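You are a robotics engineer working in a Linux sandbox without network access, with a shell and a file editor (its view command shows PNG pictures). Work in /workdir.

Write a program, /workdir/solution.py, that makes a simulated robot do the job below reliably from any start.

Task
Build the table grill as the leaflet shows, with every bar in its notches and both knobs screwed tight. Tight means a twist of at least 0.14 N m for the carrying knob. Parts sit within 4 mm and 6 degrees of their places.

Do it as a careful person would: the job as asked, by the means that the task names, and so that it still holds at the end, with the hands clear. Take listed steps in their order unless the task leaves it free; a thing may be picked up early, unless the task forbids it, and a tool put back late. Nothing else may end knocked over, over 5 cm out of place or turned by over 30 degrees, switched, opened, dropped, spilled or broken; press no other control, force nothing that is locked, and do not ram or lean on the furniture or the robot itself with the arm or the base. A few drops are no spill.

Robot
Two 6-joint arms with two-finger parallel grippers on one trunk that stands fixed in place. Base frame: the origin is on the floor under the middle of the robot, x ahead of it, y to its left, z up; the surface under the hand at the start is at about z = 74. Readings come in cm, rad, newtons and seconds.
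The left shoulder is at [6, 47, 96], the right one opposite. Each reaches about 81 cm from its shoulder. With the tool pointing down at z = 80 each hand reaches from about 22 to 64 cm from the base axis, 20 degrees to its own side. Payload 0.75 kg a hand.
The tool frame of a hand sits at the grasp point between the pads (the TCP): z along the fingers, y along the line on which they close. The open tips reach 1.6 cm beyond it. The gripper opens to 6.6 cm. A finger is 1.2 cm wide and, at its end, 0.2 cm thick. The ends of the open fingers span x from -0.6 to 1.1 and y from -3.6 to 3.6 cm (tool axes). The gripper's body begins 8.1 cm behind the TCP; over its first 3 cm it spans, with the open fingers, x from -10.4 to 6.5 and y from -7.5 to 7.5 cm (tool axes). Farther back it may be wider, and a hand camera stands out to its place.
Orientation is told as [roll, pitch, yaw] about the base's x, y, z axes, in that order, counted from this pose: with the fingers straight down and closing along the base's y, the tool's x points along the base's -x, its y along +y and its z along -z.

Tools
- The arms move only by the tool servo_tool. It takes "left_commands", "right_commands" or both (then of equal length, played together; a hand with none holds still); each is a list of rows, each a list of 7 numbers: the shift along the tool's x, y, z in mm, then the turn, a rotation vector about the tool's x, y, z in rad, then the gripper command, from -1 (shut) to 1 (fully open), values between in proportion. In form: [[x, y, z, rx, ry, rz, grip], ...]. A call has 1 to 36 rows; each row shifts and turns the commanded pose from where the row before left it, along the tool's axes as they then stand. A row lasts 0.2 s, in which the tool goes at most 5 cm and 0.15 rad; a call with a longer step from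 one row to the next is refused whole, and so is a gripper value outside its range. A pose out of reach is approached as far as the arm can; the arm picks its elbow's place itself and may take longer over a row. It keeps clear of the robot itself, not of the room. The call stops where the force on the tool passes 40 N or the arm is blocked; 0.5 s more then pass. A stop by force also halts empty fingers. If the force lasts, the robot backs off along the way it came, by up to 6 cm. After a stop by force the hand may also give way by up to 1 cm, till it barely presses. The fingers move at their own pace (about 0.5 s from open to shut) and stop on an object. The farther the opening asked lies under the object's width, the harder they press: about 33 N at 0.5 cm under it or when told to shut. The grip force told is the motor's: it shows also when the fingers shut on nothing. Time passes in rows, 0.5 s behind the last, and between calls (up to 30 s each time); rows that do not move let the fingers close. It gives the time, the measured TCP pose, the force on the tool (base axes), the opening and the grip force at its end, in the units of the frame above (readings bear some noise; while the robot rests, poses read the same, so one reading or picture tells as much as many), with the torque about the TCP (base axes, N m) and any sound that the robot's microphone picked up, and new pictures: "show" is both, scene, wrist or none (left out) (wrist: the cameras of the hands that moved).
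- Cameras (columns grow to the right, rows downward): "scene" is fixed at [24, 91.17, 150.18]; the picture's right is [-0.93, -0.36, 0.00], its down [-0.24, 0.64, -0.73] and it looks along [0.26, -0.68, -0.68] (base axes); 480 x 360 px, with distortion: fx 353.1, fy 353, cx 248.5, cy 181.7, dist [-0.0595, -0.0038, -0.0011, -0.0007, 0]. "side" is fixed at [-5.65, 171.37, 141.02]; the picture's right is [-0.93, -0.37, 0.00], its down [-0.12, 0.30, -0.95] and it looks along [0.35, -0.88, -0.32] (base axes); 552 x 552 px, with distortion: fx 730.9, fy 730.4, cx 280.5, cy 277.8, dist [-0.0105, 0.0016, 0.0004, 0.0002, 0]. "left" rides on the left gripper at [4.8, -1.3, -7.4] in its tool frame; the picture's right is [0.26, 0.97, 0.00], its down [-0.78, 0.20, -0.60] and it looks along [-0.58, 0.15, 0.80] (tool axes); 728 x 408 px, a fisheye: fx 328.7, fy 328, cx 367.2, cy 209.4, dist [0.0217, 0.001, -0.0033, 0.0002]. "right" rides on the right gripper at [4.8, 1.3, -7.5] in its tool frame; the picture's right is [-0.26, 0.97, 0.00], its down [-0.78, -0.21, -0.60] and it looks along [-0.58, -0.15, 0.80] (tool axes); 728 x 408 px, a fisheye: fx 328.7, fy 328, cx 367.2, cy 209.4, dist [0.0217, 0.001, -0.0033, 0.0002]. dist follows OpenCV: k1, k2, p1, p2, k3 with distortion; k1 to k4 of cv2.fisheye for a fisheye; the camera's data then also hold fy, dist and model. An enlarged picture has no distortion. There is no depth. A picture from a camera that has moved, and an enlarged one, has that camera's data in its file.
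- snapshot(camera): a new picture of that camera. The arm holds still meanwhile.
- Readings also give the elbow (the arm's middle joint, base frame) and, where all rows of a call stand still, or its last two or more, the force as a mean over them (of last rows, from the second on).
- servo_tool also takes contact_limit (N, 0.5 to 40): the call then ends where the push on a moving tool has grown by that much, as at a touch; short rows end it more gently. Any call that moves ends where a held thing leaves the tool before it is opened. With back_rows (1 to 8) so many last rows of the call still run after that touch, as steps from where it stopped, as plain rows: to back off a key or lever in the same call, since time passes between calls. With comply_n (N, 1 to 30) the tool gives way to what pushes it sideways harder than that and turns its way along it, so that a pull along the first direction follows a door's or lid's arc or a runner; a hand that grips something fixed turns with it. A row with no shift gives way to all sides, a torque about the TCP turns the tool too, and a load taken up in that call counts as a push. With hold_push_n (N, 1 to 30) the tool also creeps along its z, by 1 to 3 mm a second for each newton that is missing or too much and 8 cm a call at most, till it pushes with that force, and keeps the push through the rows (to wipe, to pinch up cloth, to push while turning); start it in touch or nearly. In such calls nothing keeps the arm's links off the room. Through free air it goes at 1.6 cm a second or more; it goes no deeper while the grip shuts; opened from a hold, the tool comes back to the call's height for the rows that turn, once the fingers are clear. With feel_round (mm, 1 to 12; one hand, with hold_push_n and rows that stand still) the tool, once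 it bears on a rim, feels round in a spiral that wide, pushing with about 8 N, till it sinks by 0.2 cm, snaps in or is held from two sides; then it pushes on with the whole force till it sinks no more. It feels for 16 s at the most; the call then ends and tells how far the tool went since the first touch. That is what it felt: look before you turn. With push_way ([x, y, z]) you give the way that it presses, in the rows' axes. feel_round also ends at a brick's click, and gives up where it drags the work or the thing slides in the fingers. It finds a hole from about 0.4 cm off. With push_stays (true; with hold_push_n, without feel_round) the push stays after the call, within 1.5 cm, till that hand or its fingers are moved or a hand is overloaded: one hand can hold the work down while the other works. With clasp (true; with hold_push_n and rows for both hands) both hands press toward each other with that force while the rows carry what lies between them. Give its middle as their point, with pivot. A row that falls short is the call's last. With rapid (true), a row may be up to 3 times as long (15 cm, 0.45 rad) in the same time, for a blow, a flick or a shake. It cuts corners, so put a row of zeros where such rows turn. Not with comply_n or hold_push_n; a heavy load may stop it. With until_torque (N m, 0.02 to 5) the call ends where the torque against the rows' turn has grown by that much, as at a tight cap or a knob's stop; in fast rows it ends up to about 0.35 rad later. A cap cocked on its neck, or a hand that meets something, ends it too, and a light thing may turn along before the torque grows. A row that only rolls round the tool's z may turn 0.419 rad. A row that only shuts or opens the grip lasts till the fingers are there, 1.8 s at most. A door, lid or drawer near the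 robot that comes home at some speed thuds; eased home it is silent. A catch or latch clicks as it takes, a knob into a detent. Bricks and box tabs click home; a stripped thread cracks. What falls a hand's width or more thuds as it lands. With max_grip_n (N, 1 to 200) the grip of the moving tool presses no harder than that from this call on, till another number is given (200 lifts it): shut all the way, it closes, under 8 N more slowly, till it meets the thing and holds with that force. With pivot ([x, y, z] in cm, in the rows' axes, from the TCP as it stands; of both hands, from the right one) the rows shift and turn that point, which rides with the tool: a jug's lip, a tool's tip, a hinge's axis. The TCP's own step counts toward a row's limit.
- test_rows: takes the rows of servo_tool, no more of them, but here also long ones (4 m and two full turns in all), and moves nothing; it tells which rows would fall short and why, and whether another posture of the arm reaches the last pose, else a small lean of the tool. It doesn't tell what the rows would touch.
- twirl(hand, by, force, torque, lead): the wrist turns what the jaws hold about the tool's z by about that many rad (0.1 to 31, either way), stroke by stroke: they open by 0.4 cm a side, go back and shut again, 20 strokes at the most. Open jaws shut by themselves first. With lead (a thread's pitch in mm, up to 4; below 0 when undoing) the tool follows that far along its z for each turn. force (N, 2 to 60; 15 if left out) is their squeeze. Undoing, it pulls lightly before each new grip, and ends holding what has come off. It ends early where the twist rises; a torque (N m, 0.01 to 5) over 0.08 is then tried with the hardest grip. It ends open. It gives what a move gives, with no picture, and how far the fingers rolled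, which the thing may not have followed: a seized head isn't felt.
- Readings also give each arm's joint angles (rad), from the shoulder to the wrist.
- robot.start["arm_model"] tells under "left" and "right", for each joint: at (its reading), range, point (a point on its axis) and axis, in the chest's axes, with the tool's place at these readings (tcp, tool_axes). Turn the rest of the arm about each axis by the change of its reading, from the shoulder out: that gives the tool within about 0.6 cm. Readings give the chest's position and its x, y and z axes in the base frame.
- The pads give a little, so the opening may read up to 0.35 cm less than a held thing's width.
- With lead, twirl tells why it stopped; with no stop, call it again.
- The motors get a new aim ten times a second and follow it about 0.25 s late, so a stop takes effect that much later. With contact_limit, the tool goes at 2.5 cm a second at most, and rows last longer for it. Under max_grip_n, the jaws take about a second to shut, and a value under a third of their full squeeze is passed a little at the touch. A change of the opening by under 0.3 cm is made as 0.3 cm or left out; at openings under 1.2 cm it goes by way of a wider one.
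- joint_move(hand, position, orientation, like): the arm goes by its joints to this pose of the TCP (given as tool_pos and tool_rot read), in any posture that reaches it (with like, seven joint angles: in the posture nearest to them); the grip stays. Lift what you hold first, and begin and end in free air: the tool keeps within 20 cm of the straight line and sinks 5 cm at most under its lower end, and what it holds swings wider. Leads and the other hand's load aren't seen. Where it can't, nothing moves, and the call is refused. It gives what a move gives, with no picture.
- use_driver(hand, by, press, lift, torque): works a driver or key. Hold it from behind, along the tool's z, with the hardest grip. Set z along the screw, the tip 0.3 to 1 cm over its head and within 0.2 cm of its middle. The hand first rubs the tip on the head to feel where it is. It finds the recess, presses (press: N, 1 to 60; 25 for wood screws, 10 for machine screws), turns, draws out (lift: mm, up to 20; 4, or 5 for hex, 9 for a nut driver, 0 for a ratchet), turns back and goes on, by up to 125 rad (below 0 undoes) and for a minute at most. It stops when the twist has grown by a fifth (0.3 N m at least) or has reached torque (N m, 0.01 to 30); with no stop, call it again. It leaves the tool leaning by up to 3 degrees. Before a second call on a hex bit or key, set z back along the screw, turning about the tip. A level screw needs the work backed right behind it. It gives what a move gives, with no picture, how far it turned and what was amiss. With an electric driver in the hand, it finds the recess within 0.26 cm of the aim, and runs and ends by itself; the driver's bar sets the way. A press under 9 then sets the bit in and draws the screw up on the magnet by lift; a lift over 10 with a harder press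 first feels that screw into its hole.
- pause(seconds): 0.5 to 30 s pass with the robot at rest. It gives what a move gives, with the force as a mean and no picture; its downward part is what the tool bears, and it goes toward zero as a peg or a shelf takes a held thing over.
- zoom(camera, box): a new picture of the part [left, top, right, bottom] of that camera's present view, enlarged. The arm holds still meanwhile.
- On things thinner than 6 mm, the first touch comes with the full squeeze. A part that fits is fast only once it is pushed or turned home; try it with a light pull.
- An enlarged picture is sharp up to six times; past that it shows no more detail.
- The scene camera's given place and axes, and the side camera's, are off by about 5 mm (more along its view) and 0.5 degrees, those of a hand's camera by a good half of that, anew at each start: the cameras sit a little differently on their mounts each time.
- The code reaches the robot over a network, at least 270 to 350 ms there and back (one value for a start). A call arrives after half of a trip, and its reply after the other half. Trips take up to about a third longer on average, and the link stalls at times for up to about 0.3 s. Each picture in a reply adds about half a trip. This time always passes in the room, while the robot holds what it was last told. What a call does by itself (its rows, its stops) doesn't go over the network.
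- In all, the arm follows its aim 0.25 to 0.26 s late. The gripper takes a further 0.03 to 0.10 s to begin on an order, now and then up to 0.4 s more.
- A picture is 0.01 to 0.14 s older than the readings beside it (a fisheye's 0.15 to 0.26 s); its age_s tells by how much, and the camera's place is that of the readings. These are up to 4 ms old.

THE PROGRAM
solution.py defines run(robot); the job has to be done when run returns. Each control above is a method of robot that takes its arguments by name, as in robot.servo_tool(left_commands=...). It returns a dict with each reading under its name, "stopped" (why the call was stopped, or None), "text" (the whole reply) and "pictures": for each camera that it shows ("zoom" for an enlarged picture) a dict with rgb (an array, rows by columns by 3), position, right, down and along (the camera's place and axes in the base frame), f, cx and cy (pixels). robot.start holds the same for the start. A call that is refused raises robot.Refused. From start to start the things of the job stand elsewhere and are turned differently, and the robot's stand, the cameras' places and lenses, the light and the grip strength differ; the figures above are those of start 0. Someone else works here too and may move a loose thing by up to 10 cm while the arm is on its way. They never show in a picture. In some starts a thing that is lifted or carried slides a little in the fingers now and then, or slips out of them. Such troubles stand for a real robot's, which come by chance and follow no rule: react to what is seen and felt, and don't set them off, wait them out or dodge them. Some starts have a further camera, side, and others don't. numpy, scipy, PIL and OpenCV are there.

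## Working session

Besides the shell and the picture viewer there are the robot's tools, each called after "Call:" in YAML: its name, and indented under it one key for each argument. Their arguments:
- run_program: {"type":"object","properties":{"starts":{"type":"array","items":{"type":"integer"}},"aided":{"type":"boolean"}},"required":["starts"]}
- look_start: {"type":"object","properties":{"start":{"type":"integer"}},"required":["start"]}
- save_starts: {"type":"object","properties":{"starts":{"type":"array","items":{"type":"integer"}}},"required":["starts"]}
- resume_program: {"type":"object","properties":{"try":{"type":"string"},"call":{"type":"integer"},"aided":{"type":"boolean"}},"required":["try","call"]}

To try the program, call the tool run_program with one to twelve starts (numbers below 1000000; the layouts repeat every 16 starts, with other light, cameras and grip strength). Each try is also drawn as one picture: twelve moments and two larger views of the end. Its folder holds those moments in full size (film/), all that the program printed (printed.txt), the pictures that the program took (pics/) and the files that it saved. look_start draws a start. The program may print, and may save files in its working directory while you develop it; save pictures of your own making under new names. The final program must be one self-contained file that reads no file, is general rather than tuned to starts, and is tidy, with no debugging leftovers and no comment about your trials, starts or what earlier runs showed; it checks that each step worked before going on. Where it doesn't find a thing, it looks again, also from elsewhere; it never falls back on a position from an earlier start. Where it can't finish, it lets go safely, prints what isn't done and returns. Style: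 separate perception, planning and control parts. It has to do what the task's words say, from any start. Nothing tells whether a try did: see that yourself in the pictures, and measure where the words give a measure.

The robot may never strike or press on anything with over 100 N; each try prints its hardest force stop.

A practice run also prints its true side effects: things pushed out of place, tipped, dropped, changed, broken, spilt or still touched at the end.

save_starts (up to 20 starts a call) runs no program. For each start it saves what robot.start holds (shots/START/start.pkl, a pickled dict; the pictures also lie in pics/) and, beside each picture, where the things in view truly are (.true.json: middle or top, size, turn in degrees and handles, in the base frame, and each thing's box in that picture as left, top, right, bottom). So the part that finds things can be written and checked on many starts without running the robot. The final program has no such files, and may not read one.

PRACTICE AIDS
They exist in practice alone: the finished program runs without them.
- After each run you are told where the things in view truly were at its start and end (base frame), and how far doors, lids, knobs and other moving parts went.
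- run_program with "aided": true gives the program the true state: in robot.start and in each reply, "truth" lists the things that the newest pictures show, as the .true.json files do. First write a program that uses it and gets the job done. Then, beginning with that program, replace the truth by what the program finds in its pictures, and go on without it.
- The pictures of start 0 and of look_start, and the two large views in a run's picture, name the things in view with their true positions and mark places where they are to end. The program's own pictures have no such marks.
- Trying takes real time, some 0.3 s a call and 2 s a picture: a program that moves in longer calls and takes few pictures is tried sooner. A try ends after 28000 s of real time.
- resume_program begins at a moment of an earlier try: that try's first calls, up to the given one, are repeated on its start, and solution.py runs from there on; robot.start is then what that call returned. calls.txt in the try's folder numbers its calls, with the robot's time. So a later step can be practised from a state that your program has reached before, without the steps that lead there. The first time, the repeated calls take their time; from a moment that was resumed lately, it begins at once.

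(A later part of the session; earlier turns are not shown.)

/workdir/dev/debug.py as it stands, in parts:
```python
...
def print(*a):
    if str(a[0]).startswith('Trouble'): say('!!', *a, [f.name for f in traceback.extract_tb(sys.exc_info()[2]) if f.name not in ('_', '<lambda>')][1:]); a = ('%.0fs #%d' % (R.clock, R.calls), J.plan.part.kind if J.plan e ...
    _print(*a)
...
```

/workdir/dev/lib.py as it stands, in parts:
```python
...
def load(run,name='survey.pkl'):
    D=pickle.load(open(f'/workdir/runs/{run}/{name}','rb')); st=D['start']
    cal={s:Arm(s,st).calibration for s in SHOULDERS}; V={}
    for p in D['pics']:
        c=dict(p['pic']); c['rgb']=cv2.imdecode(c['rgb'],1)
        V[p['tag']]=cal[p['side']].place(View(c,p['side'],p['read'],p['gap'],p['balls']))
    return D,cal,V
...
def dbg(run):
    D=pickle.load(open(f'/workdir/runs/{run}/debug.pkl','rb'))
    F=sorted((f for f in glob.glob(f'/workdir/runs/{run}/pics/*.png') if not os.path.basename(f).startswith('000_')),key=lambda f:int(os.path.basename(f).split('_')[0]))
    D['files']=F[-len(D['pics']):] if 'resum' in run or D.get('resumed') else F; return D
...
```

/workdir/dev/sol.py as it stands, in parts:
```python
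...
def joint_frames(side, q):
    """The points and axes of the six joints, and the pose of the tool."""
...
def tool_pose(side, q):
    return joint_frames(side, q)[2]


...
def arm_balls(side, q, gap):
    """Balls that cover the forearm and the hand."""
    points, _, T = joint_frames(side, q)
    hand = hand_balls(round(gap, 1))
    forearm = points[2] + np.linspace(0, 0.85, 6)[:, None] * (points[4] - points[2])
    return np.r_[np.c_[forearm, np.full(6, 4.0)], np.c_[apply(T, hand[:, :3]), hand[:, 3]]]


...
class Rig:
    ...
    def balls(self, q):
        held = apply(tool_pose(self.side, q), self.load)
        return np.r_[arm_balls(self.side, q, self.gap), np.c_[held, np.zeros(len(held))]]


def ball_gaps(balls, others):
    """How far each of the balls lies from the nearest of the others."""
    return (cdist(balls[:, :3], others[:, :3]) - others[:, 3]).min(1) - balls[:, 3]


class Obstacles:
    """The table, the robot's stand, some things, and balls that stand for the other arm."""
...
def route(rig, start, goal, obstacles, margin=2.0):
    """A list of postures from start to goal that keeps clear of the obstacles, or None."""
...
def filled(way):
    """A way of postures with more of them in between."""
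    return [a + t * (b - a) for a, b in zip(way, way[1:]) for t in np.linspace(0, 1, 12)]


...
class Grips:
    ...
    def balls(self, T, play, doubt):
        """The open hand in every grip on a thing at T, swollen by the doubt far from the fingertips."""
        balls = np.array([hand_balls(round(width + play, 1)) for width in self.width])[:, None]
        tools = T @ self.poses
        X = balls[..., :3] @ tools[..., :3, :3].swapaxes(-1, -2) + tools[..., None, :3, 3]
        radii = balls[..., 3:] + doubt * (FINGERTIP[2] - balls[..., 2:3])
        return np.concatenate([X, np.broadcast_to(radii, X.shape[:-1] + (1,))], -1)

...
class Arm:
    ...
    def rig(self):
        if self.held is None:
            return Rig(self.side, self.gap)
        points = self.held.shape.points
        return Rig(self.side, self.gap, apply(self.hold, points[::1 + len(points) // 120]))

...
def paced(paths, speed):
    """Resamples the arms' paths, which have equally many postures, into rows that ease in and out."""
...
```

```bash
cd /workdir/dev; cat debug.py; echo ------; cat lib.py; echo ------; cat dry.py; echo -----; cat exp2.py pat.py ed.py
```

```text
# ---------------- development add-on ----------------
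import pickle, time, traceback, os
np.set_printoptions(precision=2, suppress=True, linewidth=200)
import sys, types
sys.modules['sol'] = types.ModuleType('sol'); sys.modules['sol'].__dict__.update(globals())
for c in (Arm, Thing, Calibration, Fit): c.__module__ = 'sol'
class Rec:
    def __init__(s, robot):
        s.robot, s.Refused, s.start, s.clock, s.truth, s.calls, s.pic, s.text = robot, robot.Refused, robot.start, robot.start['clock'], [], 0, None, ''
    def __getattr__(s, k):
        f = getattr(s.robot, k)
        def g(**kw):
            r = f(**kw); s.calls += 1; s.last = r; s.clock = r.get('clock', s.clock); s.text = r.get('text', '')
            if r.get('truth'): s.truth = r['truth']
            if k in ('snapshot', 'zoom'): s.pic = list(r['pictures'].values())[0]
            if r.get('stopped') or 'sound' in r or 'heard' in s.text: say('REPLY', k, r.get('stopped'), r.get('sound'))
            return r
        return g
R = J = None; LOG = []; MOVES = []; EVENTS = []; PICS = []
def say(*a, loud=False):
    line = '%4.0fs #%d ' % (R.clock, R.calls) + ' '.join(str(x) for x in a); LOG.append(line)
    open('log.txt', 'a').write(line + '\n')
    if loud: print(line)
def mm(A, B, c=(0, 0, 0)):
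    C = pose(None, c); d = untwist(inv(A @ C) @ B @ C); return '[%.1f %.1f %.1f | %.1f %.1f %.1f]' % (*(10 * d[:3]), *np.degrees(d[3:]))
def hook(cls, name):
    def deco(f):
        old = getattr(cls, name); setattr(cls, name, lambda self, *a, **k: f(old, self, *a, **k))
    return deco
def state():
    return [(t.kind, t.T.copy(), t.seat is not None) for t in J.bench.things]
@hook(Control, 'picture')
def _(old, self, arm, window=None):
    v = old(self, arm, window); v.n = len(PICS); p = dict(R.pic); p['rgb'] = None
    PICS.append(dict(pic=p, side=v.side, read=v.read, gap=arm.gap, balls=v.balls, T=v.T.copy(), mount=v.mount, things=state(), truth=R.truth, call=R.calls)); return v
@hook(Control, 'follow')
def _(old, self, paths, speed=4.0, gain=0.5):
    b = {s: (self.arms[s].read.copy(), self.arms[s].bias.copy()) for s in paths}; free = gain > 0 or speed > 1
    try: old(self, paths, speed, gain)
    finally:
        for s in paths:
            a = self.arms[s]; MOVES.append(dict(side=s, before=b[s][0], bias=b[s][1], goal=paths[s][-1], q=a.q, read=a.read.copy(), u=a.command.copy(), way=a.way.copy(), free=free, held=a.held and a.held.kind, hold=a.hold, call=R.calls))
@hook(Control, 'aim')
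def _(old, self, arm, T, *a):
    n = R.calls; old(self, arm, T, *a); say('  aim', (10 * (arm.T - T)[:3, 3]).round(1), 'in', (R.calls - n) // 2)
@hook(Control, 'lower')
def _(old, self, arm, T, *a):
    n = len(MOVES); old(self, arm, T, *a); say('  lower', *[(10 * (tool_pose(arm.side, m['q']) - tool_pose(arm.side, m['goal']))[:3, 3]).round(1) for m in MOVES[n:]])
@hook(Control, 'roll')
def _(old, self, arm, angle):
    T = arm.T; old(self, arm, angle); lag = angle - arm.read[5]
    if arm.opening == 0: say('  roll to %.2f lag %.3f torque %.2f' % (angle, lag, arm.torque), 'gap', arm.gap, 'tcp moved', (10 * (arm.T - T)[:3, 3]).round(1), R.last.get(arm.side + '_mean force'), R.last[arm.side + '_grip_force'])
@hook(Gauge, 'stud')
def _(old, self, knob, views):
    FITS.clear(); p = old(self, knob, views); f = FITS[0]; F = self.bench.firebox.T; say('  stud %.2f/%d' % (f[2].share, f[2].count), (10 * apply(inv(F), p)).round(1), 'knob off', (10 * (knob.T[:3, 3] - p) @ F[:3, :3]).round(1)); return p
@hook(Job, 'screw')
def _(old, self, knob):
    checkpoint(); say('== screw'); old(self, knob)
@hook(Job, 'wind_back')
def _(old, self, arm, knob, *a):
    FITS.clear()
    try: return old(self, arm, knob, *a)
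    finally:
        if FITS: f = FITS[0]; say('  regrip', f[0], '%.2f/%d' % (f[2].share, f[2].count), mm(f[1], f[2].T), 'at', (10 * apply(inv(self.bench.firebox.T), knob.T[:3, 3])).round(1), 'tool off', (10 * (arm.T - knob.T)[:3, 3]).round(1))
@hook(Job, 'recover')
def _(old, self):
    say('== recover'); old(self); say('  recovered', *['%s:%d' % (k, len(self.bench.all(k))) for k in MODELS])
@hook(Gauge, 'displaced')
def _(old, self, views):
    FITS.clear(); parts = [t for t in self.bench.things if t.seat is not None]; before = state(); out = old(self, views)
    say('  inspect anchors', *['%.2f' % f[2].share for f in FITS[:len(views)]])
    for t, f in zip(parts, FITS[len(views):]): say('  inspect', t.kind, '%.2f/%d' % (f[2].share, f[2].count), mm(self.bench.firebox.T @ t.seat, f[2].T, t.shape.centre))
    EVENTS.append(dict(what='inspect', views=[(v.n, v.T.copy()) for v in views], fits=list(FITS), before=before)); return out
_print = print
def print(*a):
    if str(a[0]).startswith('Trouble'): say('!!', *a, [f.name for f in traceback.extract_tb(sys.exc_info()[2]) if f.name not in ('_', '<lambda>')][1:]); a = ('%.0fs #%d' % (R.clock, R.calls), J.plan.part.kind if J.plan else '') + a
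    _print(*a)
@hook(Control, 'set_fingers')
def _(old, self, openings, force=200):
    old(self, openings, force)
    if min(openings.values()) == 0: say('  closed', [self.arms[s].gap for s in openings])
_fit = fit; FITS = []
def fit(shape, T0, free, views, others=(), tries=2):
    seen = _fit(shape, T0, free, views, others, tries); FITS.append((getattr(views[0], 'n', -1), T0, seen, views[0].T.copy(), free)); return seen
@hook(Gauge, 'measure')
def _(old, self, part, free, near, far):
    FITS.clear(); T0 = part.T; before = state(); index = self.bench.things.index(part); best = old(self, part, free, near, far); c = part.shape.centre
    F = self.bench.firebox.T; seat = min((F @ s @ t for s in dict(STEPS)[part.kind] for t in grips_of(part.kind).turns), key=lambda T: np.linalg.norm((T - best.T)[:3] * [3, 3, 3, 1]))
    say('  gauge', near.n, far.n, 'anch %.2f/%d %.2f/%d' % tuple(x for f in FITS[:2] for x in (f[2].share, f[2].count)), *['%.2f/%d%s' % (f[2].share, f[2].count, mm(f[1], f[2].T, c)) for f in FITS[2:]], 'seat', mm(seat, best.T, c))
    EVENTS.append(dict(what='gauge', kind=part.kind, index=index, near=near.n, far=far.n, fits=list(FITS), before=before, after=state(), best=best, free=free)); return best
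@hook(Job, 'locate')
def _(old, self, arm, thing):
    FITS.clear(); before = state()
    try: return old(self, arm, thing)
    finally:
        for n, T0, seen, _, _ in FITS[:3]: say('  locate', n, thing.kind, '%.2f/%d' % (seen.share, seen.count), mm(T0, seen.T, thing.shape.centre))
        EVENTS.append(dict(what='locate', kind=thing.kind, index=self.bench.things.index(thing), fits=list(FITS), before=before, after=state()))
def dump(): pickle.dump(dict(pics=PICS, moves=MOVES, events=EVENTS, resumed=R.start['clock'] > 0), open('debug.pkl', 'wb'))
def checkpoint():
    dump()
    pickle.dump(dict(arms=J.arms, things=J.bench.things, table=J.bench.table, seats=[[(i, j) for i, (k, ss) in enumerate(STEPS) for j, s in enumerate(ss) if s is t.seat] for t in J.bench.things]), open('state%d.pkl' % R.calls, 'wb'))
@hook(Job, 'carry_out')
def _(old, self, plan):
    g = plan.grip; checkpoint()
    say('==', plan.part.kind, plan.side, 'from', plan.part.T[:2, 3], 'to', 'seat' if plan.seat is not None else 'spot', (plan.goal if plan.seat is None else plan.seat)[:2, 3], 'tilt %.0f' % np.degrees(math.acos(min(1, -g[2, 2]))), 'tip', apply(g, FINGERTIP)); old(self, plan)
@hook(Job, 'drag')
def _(old, self, drag):
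    checkpoint(); say('== drag', drag.path[0][:2, 3], '%.0f' % np.degrees(yaw_of(drag.path[0])), '->', drag.path[-1][:2, 3], '%.0f' % np.degrees(yaw_of(drag.path[-1]))); old(self, drag); say('  dragged', mm(drag.path[-1], self.bench.firebox.T))
@hook(Job, 'survey')
def _(old, self):
    if RESUME and R.start['clock'] > 0:
        S = pickle.load(open(RESUME, 'rb')); self.arms.update(S['arms']); self.bench.things, self.bench.table = S['things'], S['table']
        for t in S['things']: t.T[:3, :3] = nearest_rotation(t.T[:3, :3])
        for t, s in zip(S['things'], S['seats']): t.seat = STEPS[s[0][0]][1][s[0][1]] if s else None
        return
    old(self); say('survey', *['%s:%d' % (k, len(self.bench.all(k))) for k in MODELS if len(self.bench.all(k)) != dict((k, len(s)) for k, s in STEPS).get(k, 1)])
RESUME = None
def run(robot):
    global R, J
    R = Rec(robot); t0 = time.time()
    if not (RESUME and R.start['clock'] > 0): J = Job(R)
    else:
        J = Job.__new__(Job); J.control = Control.__new__(Control); J.control.robot = R; J.arms = J.control.arms = {}; J.bench = Bench([], None); J.gauge = Gauge(J.bench); J.plan, J.fallen = None, set(); J.survey(); J.site = J.bench.firebox.T
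    try: work(J); say('end', loud=True)
    except Exception as e:
        say('FAILED', repr(e), loud=True); say(*['%s:%d' % (f.name, f.lineno) for f in traceback.extract_tb(e.__traceback__) if f.name not in ('_', '<lambda>')], loud=True)
    dump(); print('real %.0f s, %d MB' % (time.time() - t0, __import__('resource').getrusage(0).ru_maxrss // 1024))
------
import pickle,numpy as np,cv2,time,glob,os,sys
from sol import *
np.set_printoptions(precision=2,suppress=True,linewidth=200)
def load(run,name='survey.pkl'):
    D=pickle.load(open(f'/workdir/runs/{run}/{name}','rb')); st=D['start']
    cal={s:Arm(s,st).calibration for s in SHOULDERS}; V={}
    for p in D['pics']:
        c=dict(p['pic']); c['rgb']=cv2.imdecode(c['rgb'],1)
        V[p['tag']]=cal[p['side']].place(View(c,p['side'],p['read'],p['gap'],p['balls']))
    return D,cal,V
NAMES={'grill firebox':'firebox','fire brick':'brick','end frame':'frame','notched bearer':'bearer','grill bar':'bar','grease cup':'cup','grease gutter':'gutter'}
def truth_things(truth):
    out=[]
    for t in truth:
        k=NAMES[t['name']]; yaw=np.radians(t['yaw'])
        if k!='firebox' and t['size'][1]>t['size'][0]+.5: yaw+=np.pi/2
        T=upright(*t['centre'][:2],yaw,t['centre'][2]-t['size'][2]/2 if k in('frame','bearer') else TABLE)
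        if k=='firebox': T=T@pose(None,(0,1.26,0))
        out.append(Thing(k,T))
    return out
def layout(s): return truth_things(pickle.load(open('/workdir/dev/layouts.pkl','rb'))[s%16])
def draw(view,things,k=1,gamma=.75,crop=None,tag='',occl=True):
    im=(255*(view.rgb[:,:,::-1]/255.)**gamma).astype('u1'); im=cv2.resize(im,None,fx=k,fy=k,interpolation=cv2.INTER_CUBIC); P=[]
    for i,t in enumerate(things):
        idx=t.shape.visible(apply(inv(t.T),view.eye)); X=apply(t.T,t.shape.points[idx])
        X=X[view.shows(X,[o for o in things if o is not t] if occl else [])]
        px=(view.pixels(X)+.5)*k-.5; P.append(px)
        for p in px: cv2.circle(im,(int(p[0]*16),int(p[1]*16)),10,[(0,0,255),(0,255,255),(255,0,255),(255,255,0)][i%4],-1,cv2.LINE_AA,4)
    if crop is not None and len(P[crop]):
        lo=np.maximum(P[crop].min(0)-30,0).astype(int); hi=(P[crop].max(0)+30).astype(int); im=im[lo[1]:hi[1],lo[0]:hi[0]].copy()
    cv2.putText(im,tag,(4,16),0,.55,(0,255,255),1); return im
def sheet(ims,cols=2,w=None,out='/workdir/v.png'):
    if w: ims=[cv2.resize(i,None,fx=w/max(i.shape[:2]),fy=w/max(i.shape[:2]),interpolation=cv2.INTER_AREA) for i in ims]
    H=max(i.shape[0] for i in ims); W=max(i.shape[1] for i in ims)
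    ims=[np.pad(i,((0,H-i.shape[0]),(0,W-i.shape[1]),(0,0))) for i in ims]
    while len(ims)%cols: ims.append(np.zeros_like(ims[0]))
    cv2.imwrite(out,np.vstack([np.hstack(ims[i:i+cols]) for i in range(0,len(ims),cols)]))
def off(A,B): d=untwist(inv(A)@B); return np.r_[10*d[:3],np.degrees(d[3:])]
def calibrated(run):
    s=int(run.split('start')[1]); D,cal,V=load(run); L=layout(s); fb=[t for t in L if t.kind=='firebox'][0]
    for side in cal: cal[side].measure_mount([v for k,v in V.items() if v.side==side and k[0]=='S'][:4])
    S=[]
    for k,v in V.items():
        cal[v.side].place(v)
        if k[0]=='C' or k in('Sl5','Sr5'):
            S.append((v,fit(shape_of('firebox'),fb.T,np.c_[freedom(.8,.03),freedom(.2,.02,inv(fb.T)@v.T)],[v],tries=3)))
    fb.T=calibrate(cal,S)
    for v in V.values(): cal[v.side].place(v)
    return D,cal,V,L
def ground(v,px,z=TABLE):
    r=v.rays(np.atleast_2d(px).astype(float)); return v.eye+r*((z-v.eye[2])/r[:,2])[:,None]
RUNS=sorted(os.path.basename(os.path.dirname(p)) for p in glob.glob('/workdir/runs/01[01]_*/survey.pkl'))
def cached(run):
    f=f'/workdir/runs/{run}/cal.pkl'
    if not os.path.exists(f):
        D,cal,V,L=calibrated(run); pickle.dump(({s:(c.measured_mount,c.errors) for s,c in cal.items()},[t.T for t in L if t.kind=='firebox'][0]),open(f,'wb'))
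    D,cal,V=load(run); c,T=pickle.load(open(f,'rb')); L=layout(int(run.split('start')[1]))
    for s in cal: cal[s].measured_mount,cal[s].errors=c[s]
    for v in V.values(): cal[v.side].place(v)
    return D,cal,V,L,T
COL={'firebox':(60,60,60),'brick':(90,170,220),'frame':(0,0,220),'bearer':(120,120,120),'bar':(200,50,0),'cup':(0,200,200),'gutter':(150,150,0),'knob':(20,70,140),'rack':(150,200,230),'leaflet':(255,255,255),'back plate':(160,100,160)}
def plan_view(things,table=None,k=3.6,tag='',ghosts=()):
    im=np.full((int(72*k),int(140*k),3),235,'u1'); P=lambda x,y:(int((68-y)*k*16),int((86-x)*k*16))
    if table is not None:
        for c in cv2.findContours((table>0).astype('u1'),cv2.RETR_EXTERNAL,cv2.CHAIN_APPROX_SIMPLE)[0]:
            cv2.fillPoly(im,[np.array([P(MAP_X[p[0][1]],MAP_Y[p[0][0]]) for p in c])],(200,225,200),cv2.LINE_AA,4)
    for sy in (47,-47): cv2.circle(im,P(6,sy),int(59*k*16),(170,170,170),1,cv2.LINE_AA,4)
    for x in (20,30,40,50,60,70): cv2.putText(im,str(x),(0,P(x,0)[1]//16),0,.3,(0,0,0))
    for t in sorted(things,key=lambda t:t.kind not in('rack','firebox')):
        for s in t.shape.solids: cv2.fillConvexPoly(im,cv2.convexHull(np.array([P(*p[:2]) for p in apply(t.T,np.r_[s.a,s.b])])),COL[t.kind],cv2.LINE_AA,4)
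    for t in ghosts:
        cv2.polylines(im,[cv2.convexHull(np.array([P(*p[:2]) for p in apply(t.T,t.shape.corners)]))],True,(0,0,255),1,cv2.LINE_AA,4)
    cv2.putText(im,tag,(30,14),0,.5,(0,0,255)); cv2.rectangle(im,(0,0),(im.shape[1]-1,im.shape[0]-1),(0,0,0)); return im
def found(run):
    a,b=pickle.load(open(f'/workdir/runs/{run}/found.pkl','rb')); return a,b[:len(MAP_X)]
def dbg(run):
    D=pickle.load(open(f'/workdir/runs/{run}/debug.pkl','rb'))
    F=sorted((f for f in glob.glob(f'/workdir/runs/{run}/pics/*.png') if not os.path.basename(f).startswith('000_')),key=lambda f:int(os.path.basename(f).split('_')[0]))
    D['files']=F[-len(D['pics']):] if 'resum' in run or D.get('resumed') else F; return D
def dview(D,n):
    p=D['pics'][n]; c=dict(p['pic']); c['rgb']=cv2.imread(D['files'][n])[:,:,::-1].copy() if c['rgb'] is None else cv2.imdecode(c['rgb'],1)
    v=View(c,p['side'],p['read'],p['gap'],p['balls']); v.T,v.mount=p['T'].copy(),p['mount']; v.n=n; return v
def gauge_event(D,n):
    """views (near, far) placed as they were fitted, things after, index of the part"""
    e=[e for e in D['events'] if e['what']=='gauge' and n in (e['near'],e['far'])][0]
    near,far=dview(D,e['near']),dview(D,e['far']); far.T=e['fits'][2][3]
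    return near,far,[Thing(k,T) for k,T,s in e['after']],e['index'],e
def survey_of(run):
    """the survey's views, calibrated again"""
    D=dbg(run); n=[i for i,p in enumerate(D['pics']) if not p['things']]; V=[dview(D,i) for i in n]
    st=sorted(glob.glob(f'/workdir/runs/{run}/state*.pkl'),key=lambda f:int(f.split('state')[1][:-4]))
    try:
        S=pickle.load(open(st[0],'rb')); cal={s:a.calibration for s,a in S['arms'].items()}; T=S['things'][0].T
    except Exception:
        cal={s:Calibration(s,np.eye(4)) for s in SHOULDERS}
        for s in cal: cal[s].measured_mount=[v for v in V if v.side==s][-1].mount
        fb=[t for t in layout(int(run.split('start')[1])) if t.kind=='firebox'][0]
        T=calibrate(cal,[(v,sight_firebox(v,[fb.T],.8)) for s in cal for v in [v for v in V if v.side==s][-5:]])
    return [cal[v.side].place(v) for v in V],T
------
from lib import *
import traceback
class FakeControl(Control):
    def __init__(s,start,job): s.arms={k:Arm(k,start) for k in SHOULDERS}; s.job=job; s.worst=9; s.length=0
    def follow(s,paths,speed=4.,gain=.5):
        for side,p in paths.items():
            a=s.arms[side]; s.length+=sum(sweep(x,y) for x,y in zip(p,p[1:]))
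            r=min(joint_room(q) for q in p)
            if r<-0.02: print('   joint room %.2f'%r,side,traceback.extract_stack()[-3].name)
            a.read=a.command=p[-1]
            if a.held: a.held.T=a.T@a.hold
    def relax(s,arms): pass
    def set_fingers(s,o,force=200):
        for side,g in o.items(): s.arms[side].opening=g; s.arms[side].gap=g if g else s.job.w
class Dry(Job):
    def __init__(s,run):
        D=pickle.load(open(f'/workdir/runs/{run}/survey.pkl','rb')); s.control=FakeControl(D['start'],s); s.arms=s.control.arms; s.found=found(run); s.bench=Bench([],None); s.log=[]; s.plan=s.site=None; s.fallen=set()
    def inspect(s): pass
    def recover(s): raise KeyError('recover')
    def survey(s):
        for a in s.arms.values(): a.read=PARKING[a.side]
        s.bench.things,s.bench.table=s.found
    def reach_for(s,arm,thing,grip,width): s.w=width; super().reach_for(arm,thing,grip,width)
    def locate(s,arm,thing): pass
    def measure_held(s,arm,seat): arm.held.T=arm.T@arm.hold; return s.bench.firebox.T@seat
    def screw(s,k):
        side,grip=s.bench.grip_to_turn(k); s.reach_for(s.arms[side],k,grip,3.0); s.let_go(s.arms[side],k); k.tight=True
    def confirm(s,arm,part): part.T=shifted(part.T,.2*UP)
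    def drag(s,d): s.log.append('DRAG(%.0f,%.0f,%.0f)'%(*d.path[-1][:2,3],np.degrees(yaw_of(d.path[-1])))); super().drag(d)
    def carry_out(s,p):
        s.log.append('%s%s%s%.0f/%.0f'%(p.part.kind[:3],'' if p.seat is not None else '*',p.side[0].upper(),np.degrees(math.acos(min(1,-p.grip[2,2]))),abs(apply(p.grip,FINGERTIP)[0]))); super().carry_out(p)
if __name__=='__main__':
  for run in sys.argv[1:] or RUNS:
    t0=time.time(); j=Dry(run)
    try: j.build(); r='ok'
    except (Trouble,KeyError) as e: r='TROUBLE '+str(e)+' '+str([f.name for f in traceback.extract_tb(e.__traceback__)][2:])
    print(run[4:],r,'%.0fs'%(time.time()-t0),'way %.0f'%j.control.length,*j.log,flush=True)
-----


RESUME = '/workdir/runs/018_start3/state650.pkl'
_screw = Job.screw
def screw(self, arm, knob):
    _screw(self, arm, knob); c = self.control
    def torque():
        t = []
        for k in range(8): c.note(c.robot.pause(seconds=0.5)); t.append(arm.torque)
        say('   torques', np.array(t), 'mean %.3f' % np.mean(t), 'lag %.3f' % (arm.command[5] - arm.read[5]), 'q5 %.3f' % arm.read[5])
    torque()
    self.regrip(arm, knob, 8.0); c.roll(arm, -2.3); torque()
    c.set_fingers({arm.side: 0.0}, 12.0); c.roll(arm, -1.9); torque()
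    self.regrip(arm, knob, 200)
    for k in range(22):
        lag = c.roll(arm, arm.command[5] + 0.04)
        if k % 3 == 1: torque()
        if lag > 0.4: break
    c.set_fingers({arm.side: 4.2})
    self.gauge.measure(knob, freedom(0.15, 0.02, pose(None, knob.shape.centre)), *self.pictures(arm, knob))
    raise KeyError('done')
Job.screw = screw

PATIENCE = 3
def sub(f,a,b):
    f='/workdir/dev/'+(f if '/' in f or f.endswith('.py') else [p for p in __import__('glob').glob('src/%s*.py'%f,root_dir='/workdir/dev')][0])
    s=open(f).read(); assert s.count(a)==1,(f,s.count(a),a); open(f,'w').write(s.replace(a,b))
```

```bash
cd /workdir/runs; ls; ls 022_start52 | head -50; cat 022_start52/printed.txt | tail -30; df -h /workdir | tail -1
```

```text
002_start0
003_start0
004_start0
005_start3
006_start3
007_start3
008_start17
008_start3
008_start7
009_start3
010_start3
010_start4
011_start16
011_start17
011_start18
011_start19
011_start21
011_start23
011_start24
011_start25
011_start26
011_start27
011_start30
011_start31
012_start35
013_start3
014_start18
014_start23
014_start26
014_start3
015_start26
015_start3
016_start26
017_start26
018_start17
018_start24
018_start3
018_start31
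019_start3
020_start3
021_start32
021_start33
021_start34
021_start37
021_start38
021_start41
021_start43
021_start44
022_start51
022_start52
022_start55
022_start56
022_start58
022_start61
022_start62
022_start63
calls.txt
debug.pkl
film
film.png
log.txt
pics
printed.txt
solution.py
state130.pkl
state150.pkl
state177.pkl
state208.pkl
state244.pkl
state275.pkl
state305.pkl
state338.pkl
state393.pkl
state426.pkl
state46.pkl
state460.pkl
state504.pkl
state556.pkl
state63.pkl
state83.pkl
233s #92 brick Trouble: the fingers do not get round the brick.
1069s #506 bar Trouble: the bar is not where it was.
1204s #559 bar Trouble: the bar is not where it was.
1233s #573  Trouble: the left arm finds no free way.
Not done: 6 x bar not in place, 1 x back plate not in place, 2 x knob not in place.
1243s #577 end
real 1283 s, 452 MB
/dev/vda        252G  6.4G   75G   8% /
```

```bash
cd /workdir/runs/022_start52; sed -n 432,446p calls.txt | cut -c1-400; grep -n "#4[2-6][0-9] " log.txt | cut -c1-220 | head -40
```

```text
432 932.6 s servo_tool
433 934.8 s servo_tool
434 937.1 s servo_tool
435 939.3 s servo_tool
436 940.7 s servo_tool
437 943.4 s servo_tool
438 949.5 s servo_tool
439 956.4 s servo_tool
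440 959.0 s servo_tool
441 959.3 s snapshot
442 959.8 s zoom
443 962.9 s servo_tool
444 964.1 s servo_tool
445 966.4 s servo_tool
446 966.7 s snapshot
122: 915s #420   lower [-0.1  0.3 -0.9] [-0.5  0.9 -0.8] [-0.1  0.8  0.1] [-0.3  0.7  2.2]
123: 915s #422   gauge 111 112 anch 0.79/319 0.58/439 0.74/142[0.3 -0.0 -0.3 | -0.3 0.0 -0.1] 0.76/81[-0.3 0.1 0.2 | 0.2 0.0 0.1] seat [-0.1 1.0 0.4 | -0.1 0.2 -0.2]
124: 921s #426   gauge 113 114 anch 0.73/490 0.59/438 0.75/169[0.2 -0.4 -0.4 | 0.2 0.1 -0.1] 0.79/126[-0.1 -0.2 0.0 | -0.0 -0.1 0.1] seat [-0.0 0.4 0.0 | 0.1 0.2 -0.2]
125: 921s #426 == bearer right from [ 46.6  -37.11] to seat [0.  4.8] tilt 0 tip [0.  0.  1.6]
126: 927s #429   locate 115 bearer 0.87/203 [-0.0 0.1 0.4 | -1.6 0.0 0.1]
127: 935s #433   aim [0.7 1.  0.3] in 1
128: 939s #435   lower [-1.   1.   1.4] [-2.1  0.9  0.2]
129: 941s #436   closed [0.32]
130: 959s #442   gauge 116 117 anch 0.63/700 0.00/0 0.29/9[-0.3 0.1 0.2 | -0.0 -0.0 -0.0] 0.92/48[0.4 0.2 -0.7 | -0.2 0.4 -0.2] seat [1.2 2.4 37.1 | -0.1 -0.0 -0.3]
131: 966s #447   gauge 118 119 anch 0.66/700 0.00/0 0.00/0[-0.0 -0.0 0.0 | 0.0 -0.0 0.0] 0.91/49[0.0 -0.0 -0.2 | 0.0 0.3 -0.0] seat [1.0 -0.1 21.9 | 0.1 -0.4 -0.3]
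132: 974s #451   aim [ 0.4 -0.1  0.5] in 2
133: 981s #454   lower [0.3 0.1 0.8] [ 0.5 -0.2  0.7] [0.1 0.7 2.3]
134: 981s #456   gauge 120 121 anch 0.68/614 0.00/0 0.00/0[0.0 -0.0 0.0 | 0.0 0.0 -0.0] 0.88/49[0.1 -0.1 -0.1 | 0.1 0.2 0.1] seat [-0.8 -0.1 -0.0 | 0.3 0.3 -0.1]
135: 986s #460   gauge 122 123 anch 0.66/700 0.00/0 0.00/0[-0.0 0.0 0.0 | -0.0 -0.0 0.0] 0.82/204[0.2 0.2 0.3 | -0.4 -0.3 -0.1] seat [-0.6 0.1 0.2 | -0.1 0.0 -0.1]
136: 986s #460 == bearer right from [ 46.68 -33.11] to seat [ 0.  -4.8] tilt 0 tip [0.  0.  1.6]
137: 995s #463   locate 124 bearer 0.89/226 [-0.1 -0.6 -0.2 | -2.2 0.0 0.0]
138:1002s #467   aim [-1.   0.7  1.1] in 1
139:1007s #469   lower [0.1 0.2 0.4] [-0.9  0.1 -0.4]
```

```bash
cd /workdir/dev; export OMP_NUM_THREADS=1; cat > t.py <<'E'
from lib import *
D=dbg('022_start52')
for m in D['moves']:
    if 425<=m['call']<=446 or (m['side']=='left' and 380<m['call']<470): print(m['call'],m['side'],'before',m['before'],'goal',m['goal'],'read',m['read'],'u',m['u'])
E
python3 t.py
```

```text
407 left before [-0.72  0.84  0.66 -0.47  1.55 -2.42] goal [-1.32  0.65  1.33  0.55  0.78 -0.69] read [-1.32  0.66  1.31  0.52  0.81 -0.71] u [-1.32  0.67  1.32  0.53  0.81 -0.71]
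427 right before [0.73 0.45 1.55 0.02 1.16 0.84] goal [0.24 0.33 1.71 0.   1.11 0.26] read [0.23 0.33 1.7  0.02 1.13 0.28] u [0.23 0.3  1.72 0.01 1.12 0.29]
431 right before [0.23 0.33 1.7  0.02 1.13 0.28] goal [ 0.25  0.45  1.77 -0.03  0.93  0.29] read [ 0.24  0.44  1.77 -0.01  0.95  0.31] u [ 0.25  0.45  1.78 -0.03  0.94  0.32]
432 right before [ 0.24  0.44  1.77 -0.01  0.95  0.31] goal [ 0.25  0.46  1.77 -0.04  0.91  0.29] read [ 0.24  0.46  1.77 -0.03  0.93  0.31] u [ 0.24  0.47  1.77 -0.04  0.92  0.32]
433 right before [ 0.24  0.46  1.77 -0.03  0.93  0.31] goal [ 0.25  0.48  1.78 -0.04  0.89  0.29] read [ 0.25  0.48  1.78 -0.02  0.9   0.32] u [ 0.25  0.49  1.79 -0.03  0.89  0.33]
434 right before [ 0.25  0.48  1.78 -0.02  0.9   0.32] goal [ 0.25  0.51  1.79 -0.04  0.85  0.3 ] read [ 0.25  0.51  1.79 -0.02  0.88  0.32] u [ 0.24  0.52  1.8  -0.03  0.86  0.33]
435 right before [ 0.25  0.51  1.79 -0.02  0.88  0.32] goal [ 0.25  0.54  1.79 -0.04  0.82  0.3 ] read [ 0.25  0.53  1.79 -0.02  0.85  0.31] u [ 0.24  0.54  1.8  -0.04  0.83  0.33]
437 right before [ 0.25  0.53  1.79 -0.02  0.85  0.31] goal [ 0.25  0.45  1.77 -0.03  0.93  0.29] read [ 0.24  0.46  1.78 -0.02  0.94  0.31] u [ 0.24  0.42  1.77 -0.03  0.94  0.32]
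438 right before [ 0.24  0.46  1.78 -0.02  0.94  0.31] goal [0.85 0.84 0.82 0.   1.48 2.5 ] read [0.84 0.84 0.8  0.01 1.51 2.52] u [0.84 0.84 0.83 0.01 1.49 2.53]
440 left before [-1.32  0.66  1.31  0.53  0.81 -0.71] goal [-0.46  1.06  0.97 -1.6   1.2  -2.27] read [-0.52 -0.07  0.26 -0.98  1.2  -2.11] u [-0.45  1.07  0.95 -1.63  1.22 -2.28]
443 right before [0.84 0.85 0.8  0.01 1.51 2.53] goal [ 0.85  0.84  0.82 -0.    1.48  2.5 ] read [0.85 0.85 0.8  0.01 1.51 2.53] u [0.85 0.8  0.83 0.01 1.48 2.54]
444 right before [0.85 0.85 0.8  0.01 1.51 2.53] goal [ 0.85  0.84  0.82 -0.01  1.48  2.5 ] read [ 0.84  0.84  0.81 -0.    1.5   2.52] u [ 0.84  0.79  0.84 -0.    1.48  2.52]
445 right before [ 0.84  0.84  0.81 -0.    1.5   2.52] goal [ 0.85  0.85  0.84 -0.    1.45  2.5 ] read [0.85 0.86 0.84 0.   1.47 2.53] u [0.85 0.85 0.86 0.01 1.45 2.53]
```

```bash
cd /workdir/dev; export OMP_NUM_THREADS=1; cat > t.py <<'E'
from lib import *
D=dbg('022_start52')
S=pickle.load(open('/workdir/runs/022_start52/state426.pkl','rb'))
arms=S['arms']; things=S['things']
m=[m for m in D['moves'] if m['call']==438][0]; ml=[m for m in D['moves'] if m['call']==440][0]
r,l=arms['right'],arms['left']; r.read=m['read']; r.gap=0.32
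part=min([t for t in things if t.kind=='bearer'],key=lambda t:abs(t.T[1,3]+37.11))
r.held,r.hold=part,m['hold']; part.T=r.T@r.hold
l.read=ml['before']
obs=Obstacles([t for t in things if t is not part],r.rig.balls(r.q))
way=route(l.rig,l.q,ml['goal'],obs)
for q in way: print(q,tool_pose('left',q)[:3,3])
P=paced({'left':filled(way)},4.0)['left']
for q in P: 
    pts,ax,T=joint_frames('left',q); print(q,T[:3,3],'elbow',pts[2],'wrist',pts[4], 'gap to right %.1f'%ball_gaps(arm_balls('left',q,6.6),r.rig.balls(r.q)).min())
E
python3 t.py
```

```text
[-1.33  0.66  1.31  0.56  0.8  -0.7 ] [27.5  -8.34 87.5 ]
[-1.34  0.51  1.44  0.55  0.82 -0.69] [26.41 -5.54 91.5 ]
[-1.06 -0.71  0.73 -0.72  0.9  -2.11] [ -3.98  43.71 164.74]
[-0.46  0.83  0.67 -1.4   1.24 -2.84] [ 53.76   2.24 111.55]
[-0.46  0.84  0.87 -1.48  1.21 -2.6 ] [ 53.76   2.24 104.55]
[-0.46  0.9   0.96 -1.53  1.2  -2.45] [53.76  2.24 98.55]
[-0.46  0.98  0.98 -1.57  1.2  -2.34] [53.76  2.24 93.55]
[-0.46  1.06  0.97 -1.6   1.2  -2.27] [53.76  2.24 89.55]
[-1.33  0.62  1.34  0.56  0.81 -0.7 ] [27.21 -7.62 88.65] elbow [ 11.31  25.27 116.87] wrist [ 17.87  -1.61 105.28] gap to right 4.4
[-1.34  0.54  1.41  0.55  0.82 -0.69] [26.6  -6.06 90.85] elbow [ 10.78  27.03 118.68] wrist [ 17.27  -0.04 107.48] gap to right 4.7
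[-1.33  0.48  1.42  0.52  0.83 -0.73] [26.52 -5.98 93.85] elbow [ 10.58  28.41 119.86] wrist [ 17.38   0.8  110.29] gap to right 4.5
[-1.32  0.44  1.39  0.47  0.83 -0.78] [26.63 -6.4  96.9 ] elbow [ 10.5   29.46 120.66] wrist [ 17.72   1.36 113.04] gap to right 4.8
[-1.31  0.39  1.37  0.43  0.83 -0.83] [ 26.69  -6.67 100.04] elbow [ 10.4   30.56 121.42] wrist [ 18.01   2.09 115.79] gap to right 6.1
[-1.3   0.35  1.34  0.38  0.83 -0.88] [ 26.7   -6.78 103.32] elbow [ 10.26  31.7  122.15] wrist [ 18.25   3.   118.58] gap to right 6.6
[-1.29  0.3   1.32  0.34  0.84 -0.93] [ 26.64  -6.73 106.64] elbow [ 10.09  32.86 122.82] wrist [ 18.42   4.08 121.33] gap to right 6.4
[-1.28  0.26  1.29  0.29  0.84 -0.99] [ 26.51  -6.48 110.09] elbow [  9.89  34.08 123.46] wrist [ 18.52   5.36 124.09] gap to right 5.8
[-1.27  0.21  1.26  0.24  0.84 -1.04] [ 26.3   -6.04 113.6 ] elbow [  9.65  35.32 124.04] wrist [ 18.55   6.81 126.82] gap to right 6.9
[-1.26  0.17  1.24  0.19  0.85 -1.09] [ 26.    -5.4  117.16] elbow [  9.37  36.6  124.57] wrist [ 18.49   8.44 129.49] gap to right 8.8
[-1.25  0.12  1.21  0.15  0.85 -1.15] [ 25.59  -4.52 120.82] elbow [  9.05  37.92 125.05] wrist [ 18.33  10.28 132.14] gap to right 11.1
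[-1.24  0.07  1.18  0.1   0.85 -1.2 ] [ 25.08  -3.42 124.48] elbow [  8.7   39.25 125.47] wrist [ 18.08  12.29 134.7 ] gap to right 14.0
[-1.23  0.03  1.16  0.05  0.86 -1.26] [ 24.45  -2.09 128.1 ] elbow [  8.31  40.59 125.83] wrist [ 17.72  14.44 137.13] gap to right 17.3
[-1.21 -0.02  1.13 -0.    0.86 -1.31] [ 23.69  -0.53 131.68] elbow [  7.89  41.93 126.11] wrist [ 17.27  16.75 139.44] gap to right 20.9
[-1.2  -0.07  1.1  -0.05  0.86 -1.36] [ 22.82   1.21 135.13] elbow [  7.44  43.25 126.33] wrist [ 16.71  19.14 141.57] gap to right 24.6
[-1.19 -0.11  1.08 -0.1   0.86 -1.42] [ 21.83   3.14 138.44] elbow [  6.97  44.55 126.48] wrist [ 16.07  21.61 143.53] gap to right 28.4
[-1.18 -0.16  1.05 -0.14  0.87 -1.47] [ 20.72   5.27 141.64] elbow [  6.47  45.84 126.57] wrist [ 15.33  24.17 145.33] gap to right 32.3
[-1.17 -0.2   1.03 -0.19  0.87 -1.52] [ 19.5    7.52 144.62] elbow [  5.96  47.08 126.59] wrist [ 14.52  26.75 146.93] gap to right 36.1
[-1.16 -0.24  1.   -0.23  0.87 -1.57] [ 18.16   9.95 147.47] elbow [  5.43  48.32 126.56] wrist [ 13.61  29.41 148.37] gap to right 40.1
[-1.15 -0.29  0.98 -0.28  0.88 -1.62] [ 16.71  12.51 150.12] elbow [  4.88  49.51 126.47] wrist [ 12.63  32.09 149.63] gap to right 44.0
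[-1.14 -0.33  0.95 -0.32  0.88 -1.67] [ 15.15  15.19 152.57] elbow [  4.32  50.68 126.33] wrist [ 11.57  34.78 150.71] gap to right 47.7
[-1.13 -0.37  0.93 -0.37  0.88 -1.72] [ 13.46  18.01 154.85] elbow [  3.74  51.83 126.13] wrist [ 10.44  37.52 151.62] gap to right 50.8
[-1.12 -0.41  0.9  -0.41  0.88 -1.77] [ 11.7   20.89 156.87] elbow [  3.15  52.93 125.88] wrist [  9.26  40.22 152.36] gap to right 53.4
[-1.11 -0.46  0.88 -0.45  0.89 -1.82] [  9.82  23.87 158.7 ] elbow [  2.55  54.01 125.58] wrist [  8.    42.93 152.92] gap to right 56.0
[-1.1  -0.5   0.86 -0.5   0.89 -1.87] [  7.84  26.93 160.3 ] elbow [  1.94  55.06 125.23] wrist [  6.69  45.64 153.32] gap to right 58.5
[-1.09 -0.54  0.83 -0.54  0.89 -1.91] [  5.79  30.01 161.65] elbow [  1.33  56.07 124.84] wrist [  5.33  48.29 153.54] gap to right 61.0
[-1.09 -0.58  0.81 -0.58  0.89 -1.96] [  3.64  33.17 162.78] elbow [  0.7   57.04 124.41] wrist [  3.92  50.94 153.6 ] gap to right 63.6
[-1.08 -0.62  0.79 -0.62  0.9  -2.01] [  1.42  36.33 163.65] elbow [  0.08  57.99 123.93] wrist [  2.48  53.53 153.5 ] gap to right 66.1
[-1.07 -0.66  0.76 -0.66  0.9  -2.05] [ -0.86  39.5  164.29] elbow [ -0.55  58.89 123.42] wrist [  1.    56.08 153.25] gap to right 68.6
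[-1.06 -0.7   0.74 -0.7   0.9  -2.1 ] [ -3.21  42.69 164.67] elbow [ -1.18  59.76 122.86] wrist [ -0.52  58.58 152.83] gap to right 71.1
[-1.04 -0.67  0.73 -0.73  0.91 -2.13] [ -2.89  41.23 164.67] elbow [ -1.04  59.   123.25] wrist [ -0.09  57.37 153.19] gap to right 70.0
[-1.02 -0.61  0.73 -0.76  0.92 -2.16] [ -1.16  37.68 164.38] elbow [ -0.47  57.47 124.01] wrist [  1.4   54.45 153.8 ] gap to right 67.3
[-1.   -0.55  0.73 -0.79  0.94 -2.19] [  0.71  34.22 163.9 ] elbow [  0.2   55.94 124.68] wrist [  3.04  51.57 154.23] gap to right 64.5
[-0.97 -0.49  0.72 -0.81  0.95 -2.21] [  2.72  30.86 163.22] elbow [  0.96  54.39 125.26] wrist [  4.83  48.72 154.46] gap to right 61.6
[-0.95 -0.44  0.72 -0.84  0.96 -2.24] [  4.84  27.65 162.34] elbow [  1.81  52.86 125.73] wrist [  6.75  45.95 154.51] gap to right 58.8
[-0.93 -0.38  0.72 -0.86  0.98 -2.27] [  7.09  24.55 161.26] elbow [  2.75  51.33 126.11] wrist [  8.82  43.24 154.35] gap to right 55.9
[-0.9  -0.32  0.72 -0.89  0.99 -2.3 ] [  9.43  21.63 160.  ] elbow [  3.77  49.84 126.38] wrist [ 11.01  40.64 154.  ] gap to right 52.8
[-0.88 -0.26  0.71 -0.92  1.   -2.33] [ 11.87  18.85 158.55] elbow [  4.87  48.37 126.54] wrist [ 13.32  38.14 153.45] gap to right 49.7
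[-0.86 -0.2   0.71 -0.94  1.02 -2.35] [ 14.39  16.26 156.92] elbow [  6.04  46.95 126.59] wrist [ 15.73  35.76 152.69] gap to right 46.6
[-0.83 -0.13  0.71 -0.97  1.03 -2.38] [ 16.96  13.85 155.13] elbow [  7.29  45.58 126.53] wrist [ 18.23  33.52 151.73] gap to right 43.5
[-0.81 -0.07  0.71 -1.    1.04 -2.41] [ 19.59  11.62 153.15] elbow [  8.6   44.26 126.36] wrist [ 20.82  31.42 150.56] gap to right 40.4
[-0.79 -0.01  0.7  -1.03  1.06 -2.44] [ 22.24   9.61 151.03] elbow [  9.97  43.02 126.07] wrist [ 23.45  29.48 149.2 ] gap to right 37.4
[-0.76  0.05  0.7  -1.05  1.07 -2.47] [ 24.93   7.78 148.75] elbow [ 11.39  41.84 125.67] wrist [ 26.16  27.71 147.63] gap to right 34.3
[-0.74  0.11  0.7  -1.08  1.08 -2.5 ] [ 27.61   6.17 146.32] elbow [ 12.85  40.75 125.15] wrist [ 28.88  26.12 145.88] gap to right 31.4
[-0.72  0.17  0.69 -1.11  1.1  -2.53] [ 30.29   4.77 143.76] elbow [ 14.35  39.74 124.52] wrist [ 31.62  24.72 143.92] gap to right 28.5
[-0.69  0.24  0.69 -1.14  1.11 -2.56] [ 32.94   3.57 141.06] elbow [ 15.88  38.82 123.78] wrist [ 34.36  23.51 141.78] gap to right 25.7
[-0.67  0.3   0.69 -1.16  1.13 -2.59] [ 35.55   2.6  138.25] elbow [ 17.42  38.   122.92] wrist [ 37.07  22.5  139.46] gap to right 23.1
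[-0.64  0.36  0.69 -1.19  1.14 -2.62] [ 38.11   1.83 135.32] elbow [ 18.96  37.28 121.95] wrist [ 39.75  21.69 136.95] gap to right 20.0
[-0.62  0.42  0.68 -1.22  1.15 -2.65] [ 40.6    1.27 132.29] elbow [ 20.5   36.67 120.88] wrist [ 42.36  21.09 134.28] gap to right 16.7
[-0.59  0.49  0.68 -1.25  1.17 -2.68] [ 43.01   0.92 129.16] elbow [ 22.04  36.16 119.69] wrist [ 44.9   20.7  131.44] gap to right 13.6
[-0.57  0.55  0.68 -1.28  1.18 -2.71] [ 45.32   0.77 125.96] elbow [ 23.53  35.76 118.41] wrist [ 47.33  20.51 128.46] gap to right 10.8
[-0.55  0.62  0.67 -1.31  1.2  -2.74] [ 47.53   0.81 122.65] elbow [ 25.01  35.47 117.02] wrist [ 49.66  20.52 125.31] gap to right 8.6
[-0.52  0.68  0.67 -1.33  1.21 -2.77] [ 49.61   1.05 119.3 ] elbow [ 26.42  35.3  115.55] wrist [ 51.83  20.74 122.05] gap to right 7.3
[-0.5   0.75  0.67 -1.36  1.22 -2.8 ] [ 51.56   1.48 115.86] elbow [ 27.79  35.23 113.97] wrist [ 53.86  21.15 118.64] gap to right 7.4
[-0.47  0.81  0.67 -1.39  1.24 -2.83] [ 53.35   2.08 112.39] elbow [ 29.07  35.28 112.32] wrist [ 55.7   21.75 115.12] gap to right 7.0
[-0.46  0.83  0.76 -1.43  1.23 -2.74] [ 53.88   2.17 108.55] elbow [ 29.45  35.26 111.75] wrist [ 56.28  21.84 111.25] gap to right 6.4
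[-0.46  0.84  0.87 -1.48  1.21 -2.6 ] [ 53.77   2.24 104.6 ] elbow [ 29.56  35.21 111.55] wrist [ 56.12  21.92 107.31] gap to right 6.3
[-0.46  0.88  0.93 -1.51  1.21 -2.5 ] [ 53.82   2.21 100.64] elbow [ 30.12  34.93 110.43] wrist [ 56.19  21.88 103.34] gap to right 5.3
[-0.46  0.93  0.96 -1.55  1.2  -2.41] [53.8   2.22 96.68] elbow [ 30.76  34.61 109.02] wrist [56.16 21.9  99.39] gap to right 4.3
[-0.46  1.    0.98 -1.58  1.2  -2.33] [53.78  2.24 92.88] elbow [ 31.43  34.27 107.29] wrist [56.13 21.91 95.59] gap to right 4.9
[-0.46  1.03  0.97 -1.59  1.2  -2.29] [53.79  2.23 90.98] elbow [ 31.78  34.1  106.24] wrist [56.15 21.9  93.69] gap to right 5.2
[-0.46  1.05  0.97 -1.6   1.2  -2.28] [53.78  2.24 90.03] elbow [ 31.94  34.02 105.72] wrist [56.13 21.91 92.74] gap to right 5.1
[-0.46  1.06  0.97 -1.6   1.2  -2.27] [53.76  2.24 89.55] elbow [ 32.02  33.98 105.45] wrist [56.12 21.92 92.26] gap to right 5.1
```

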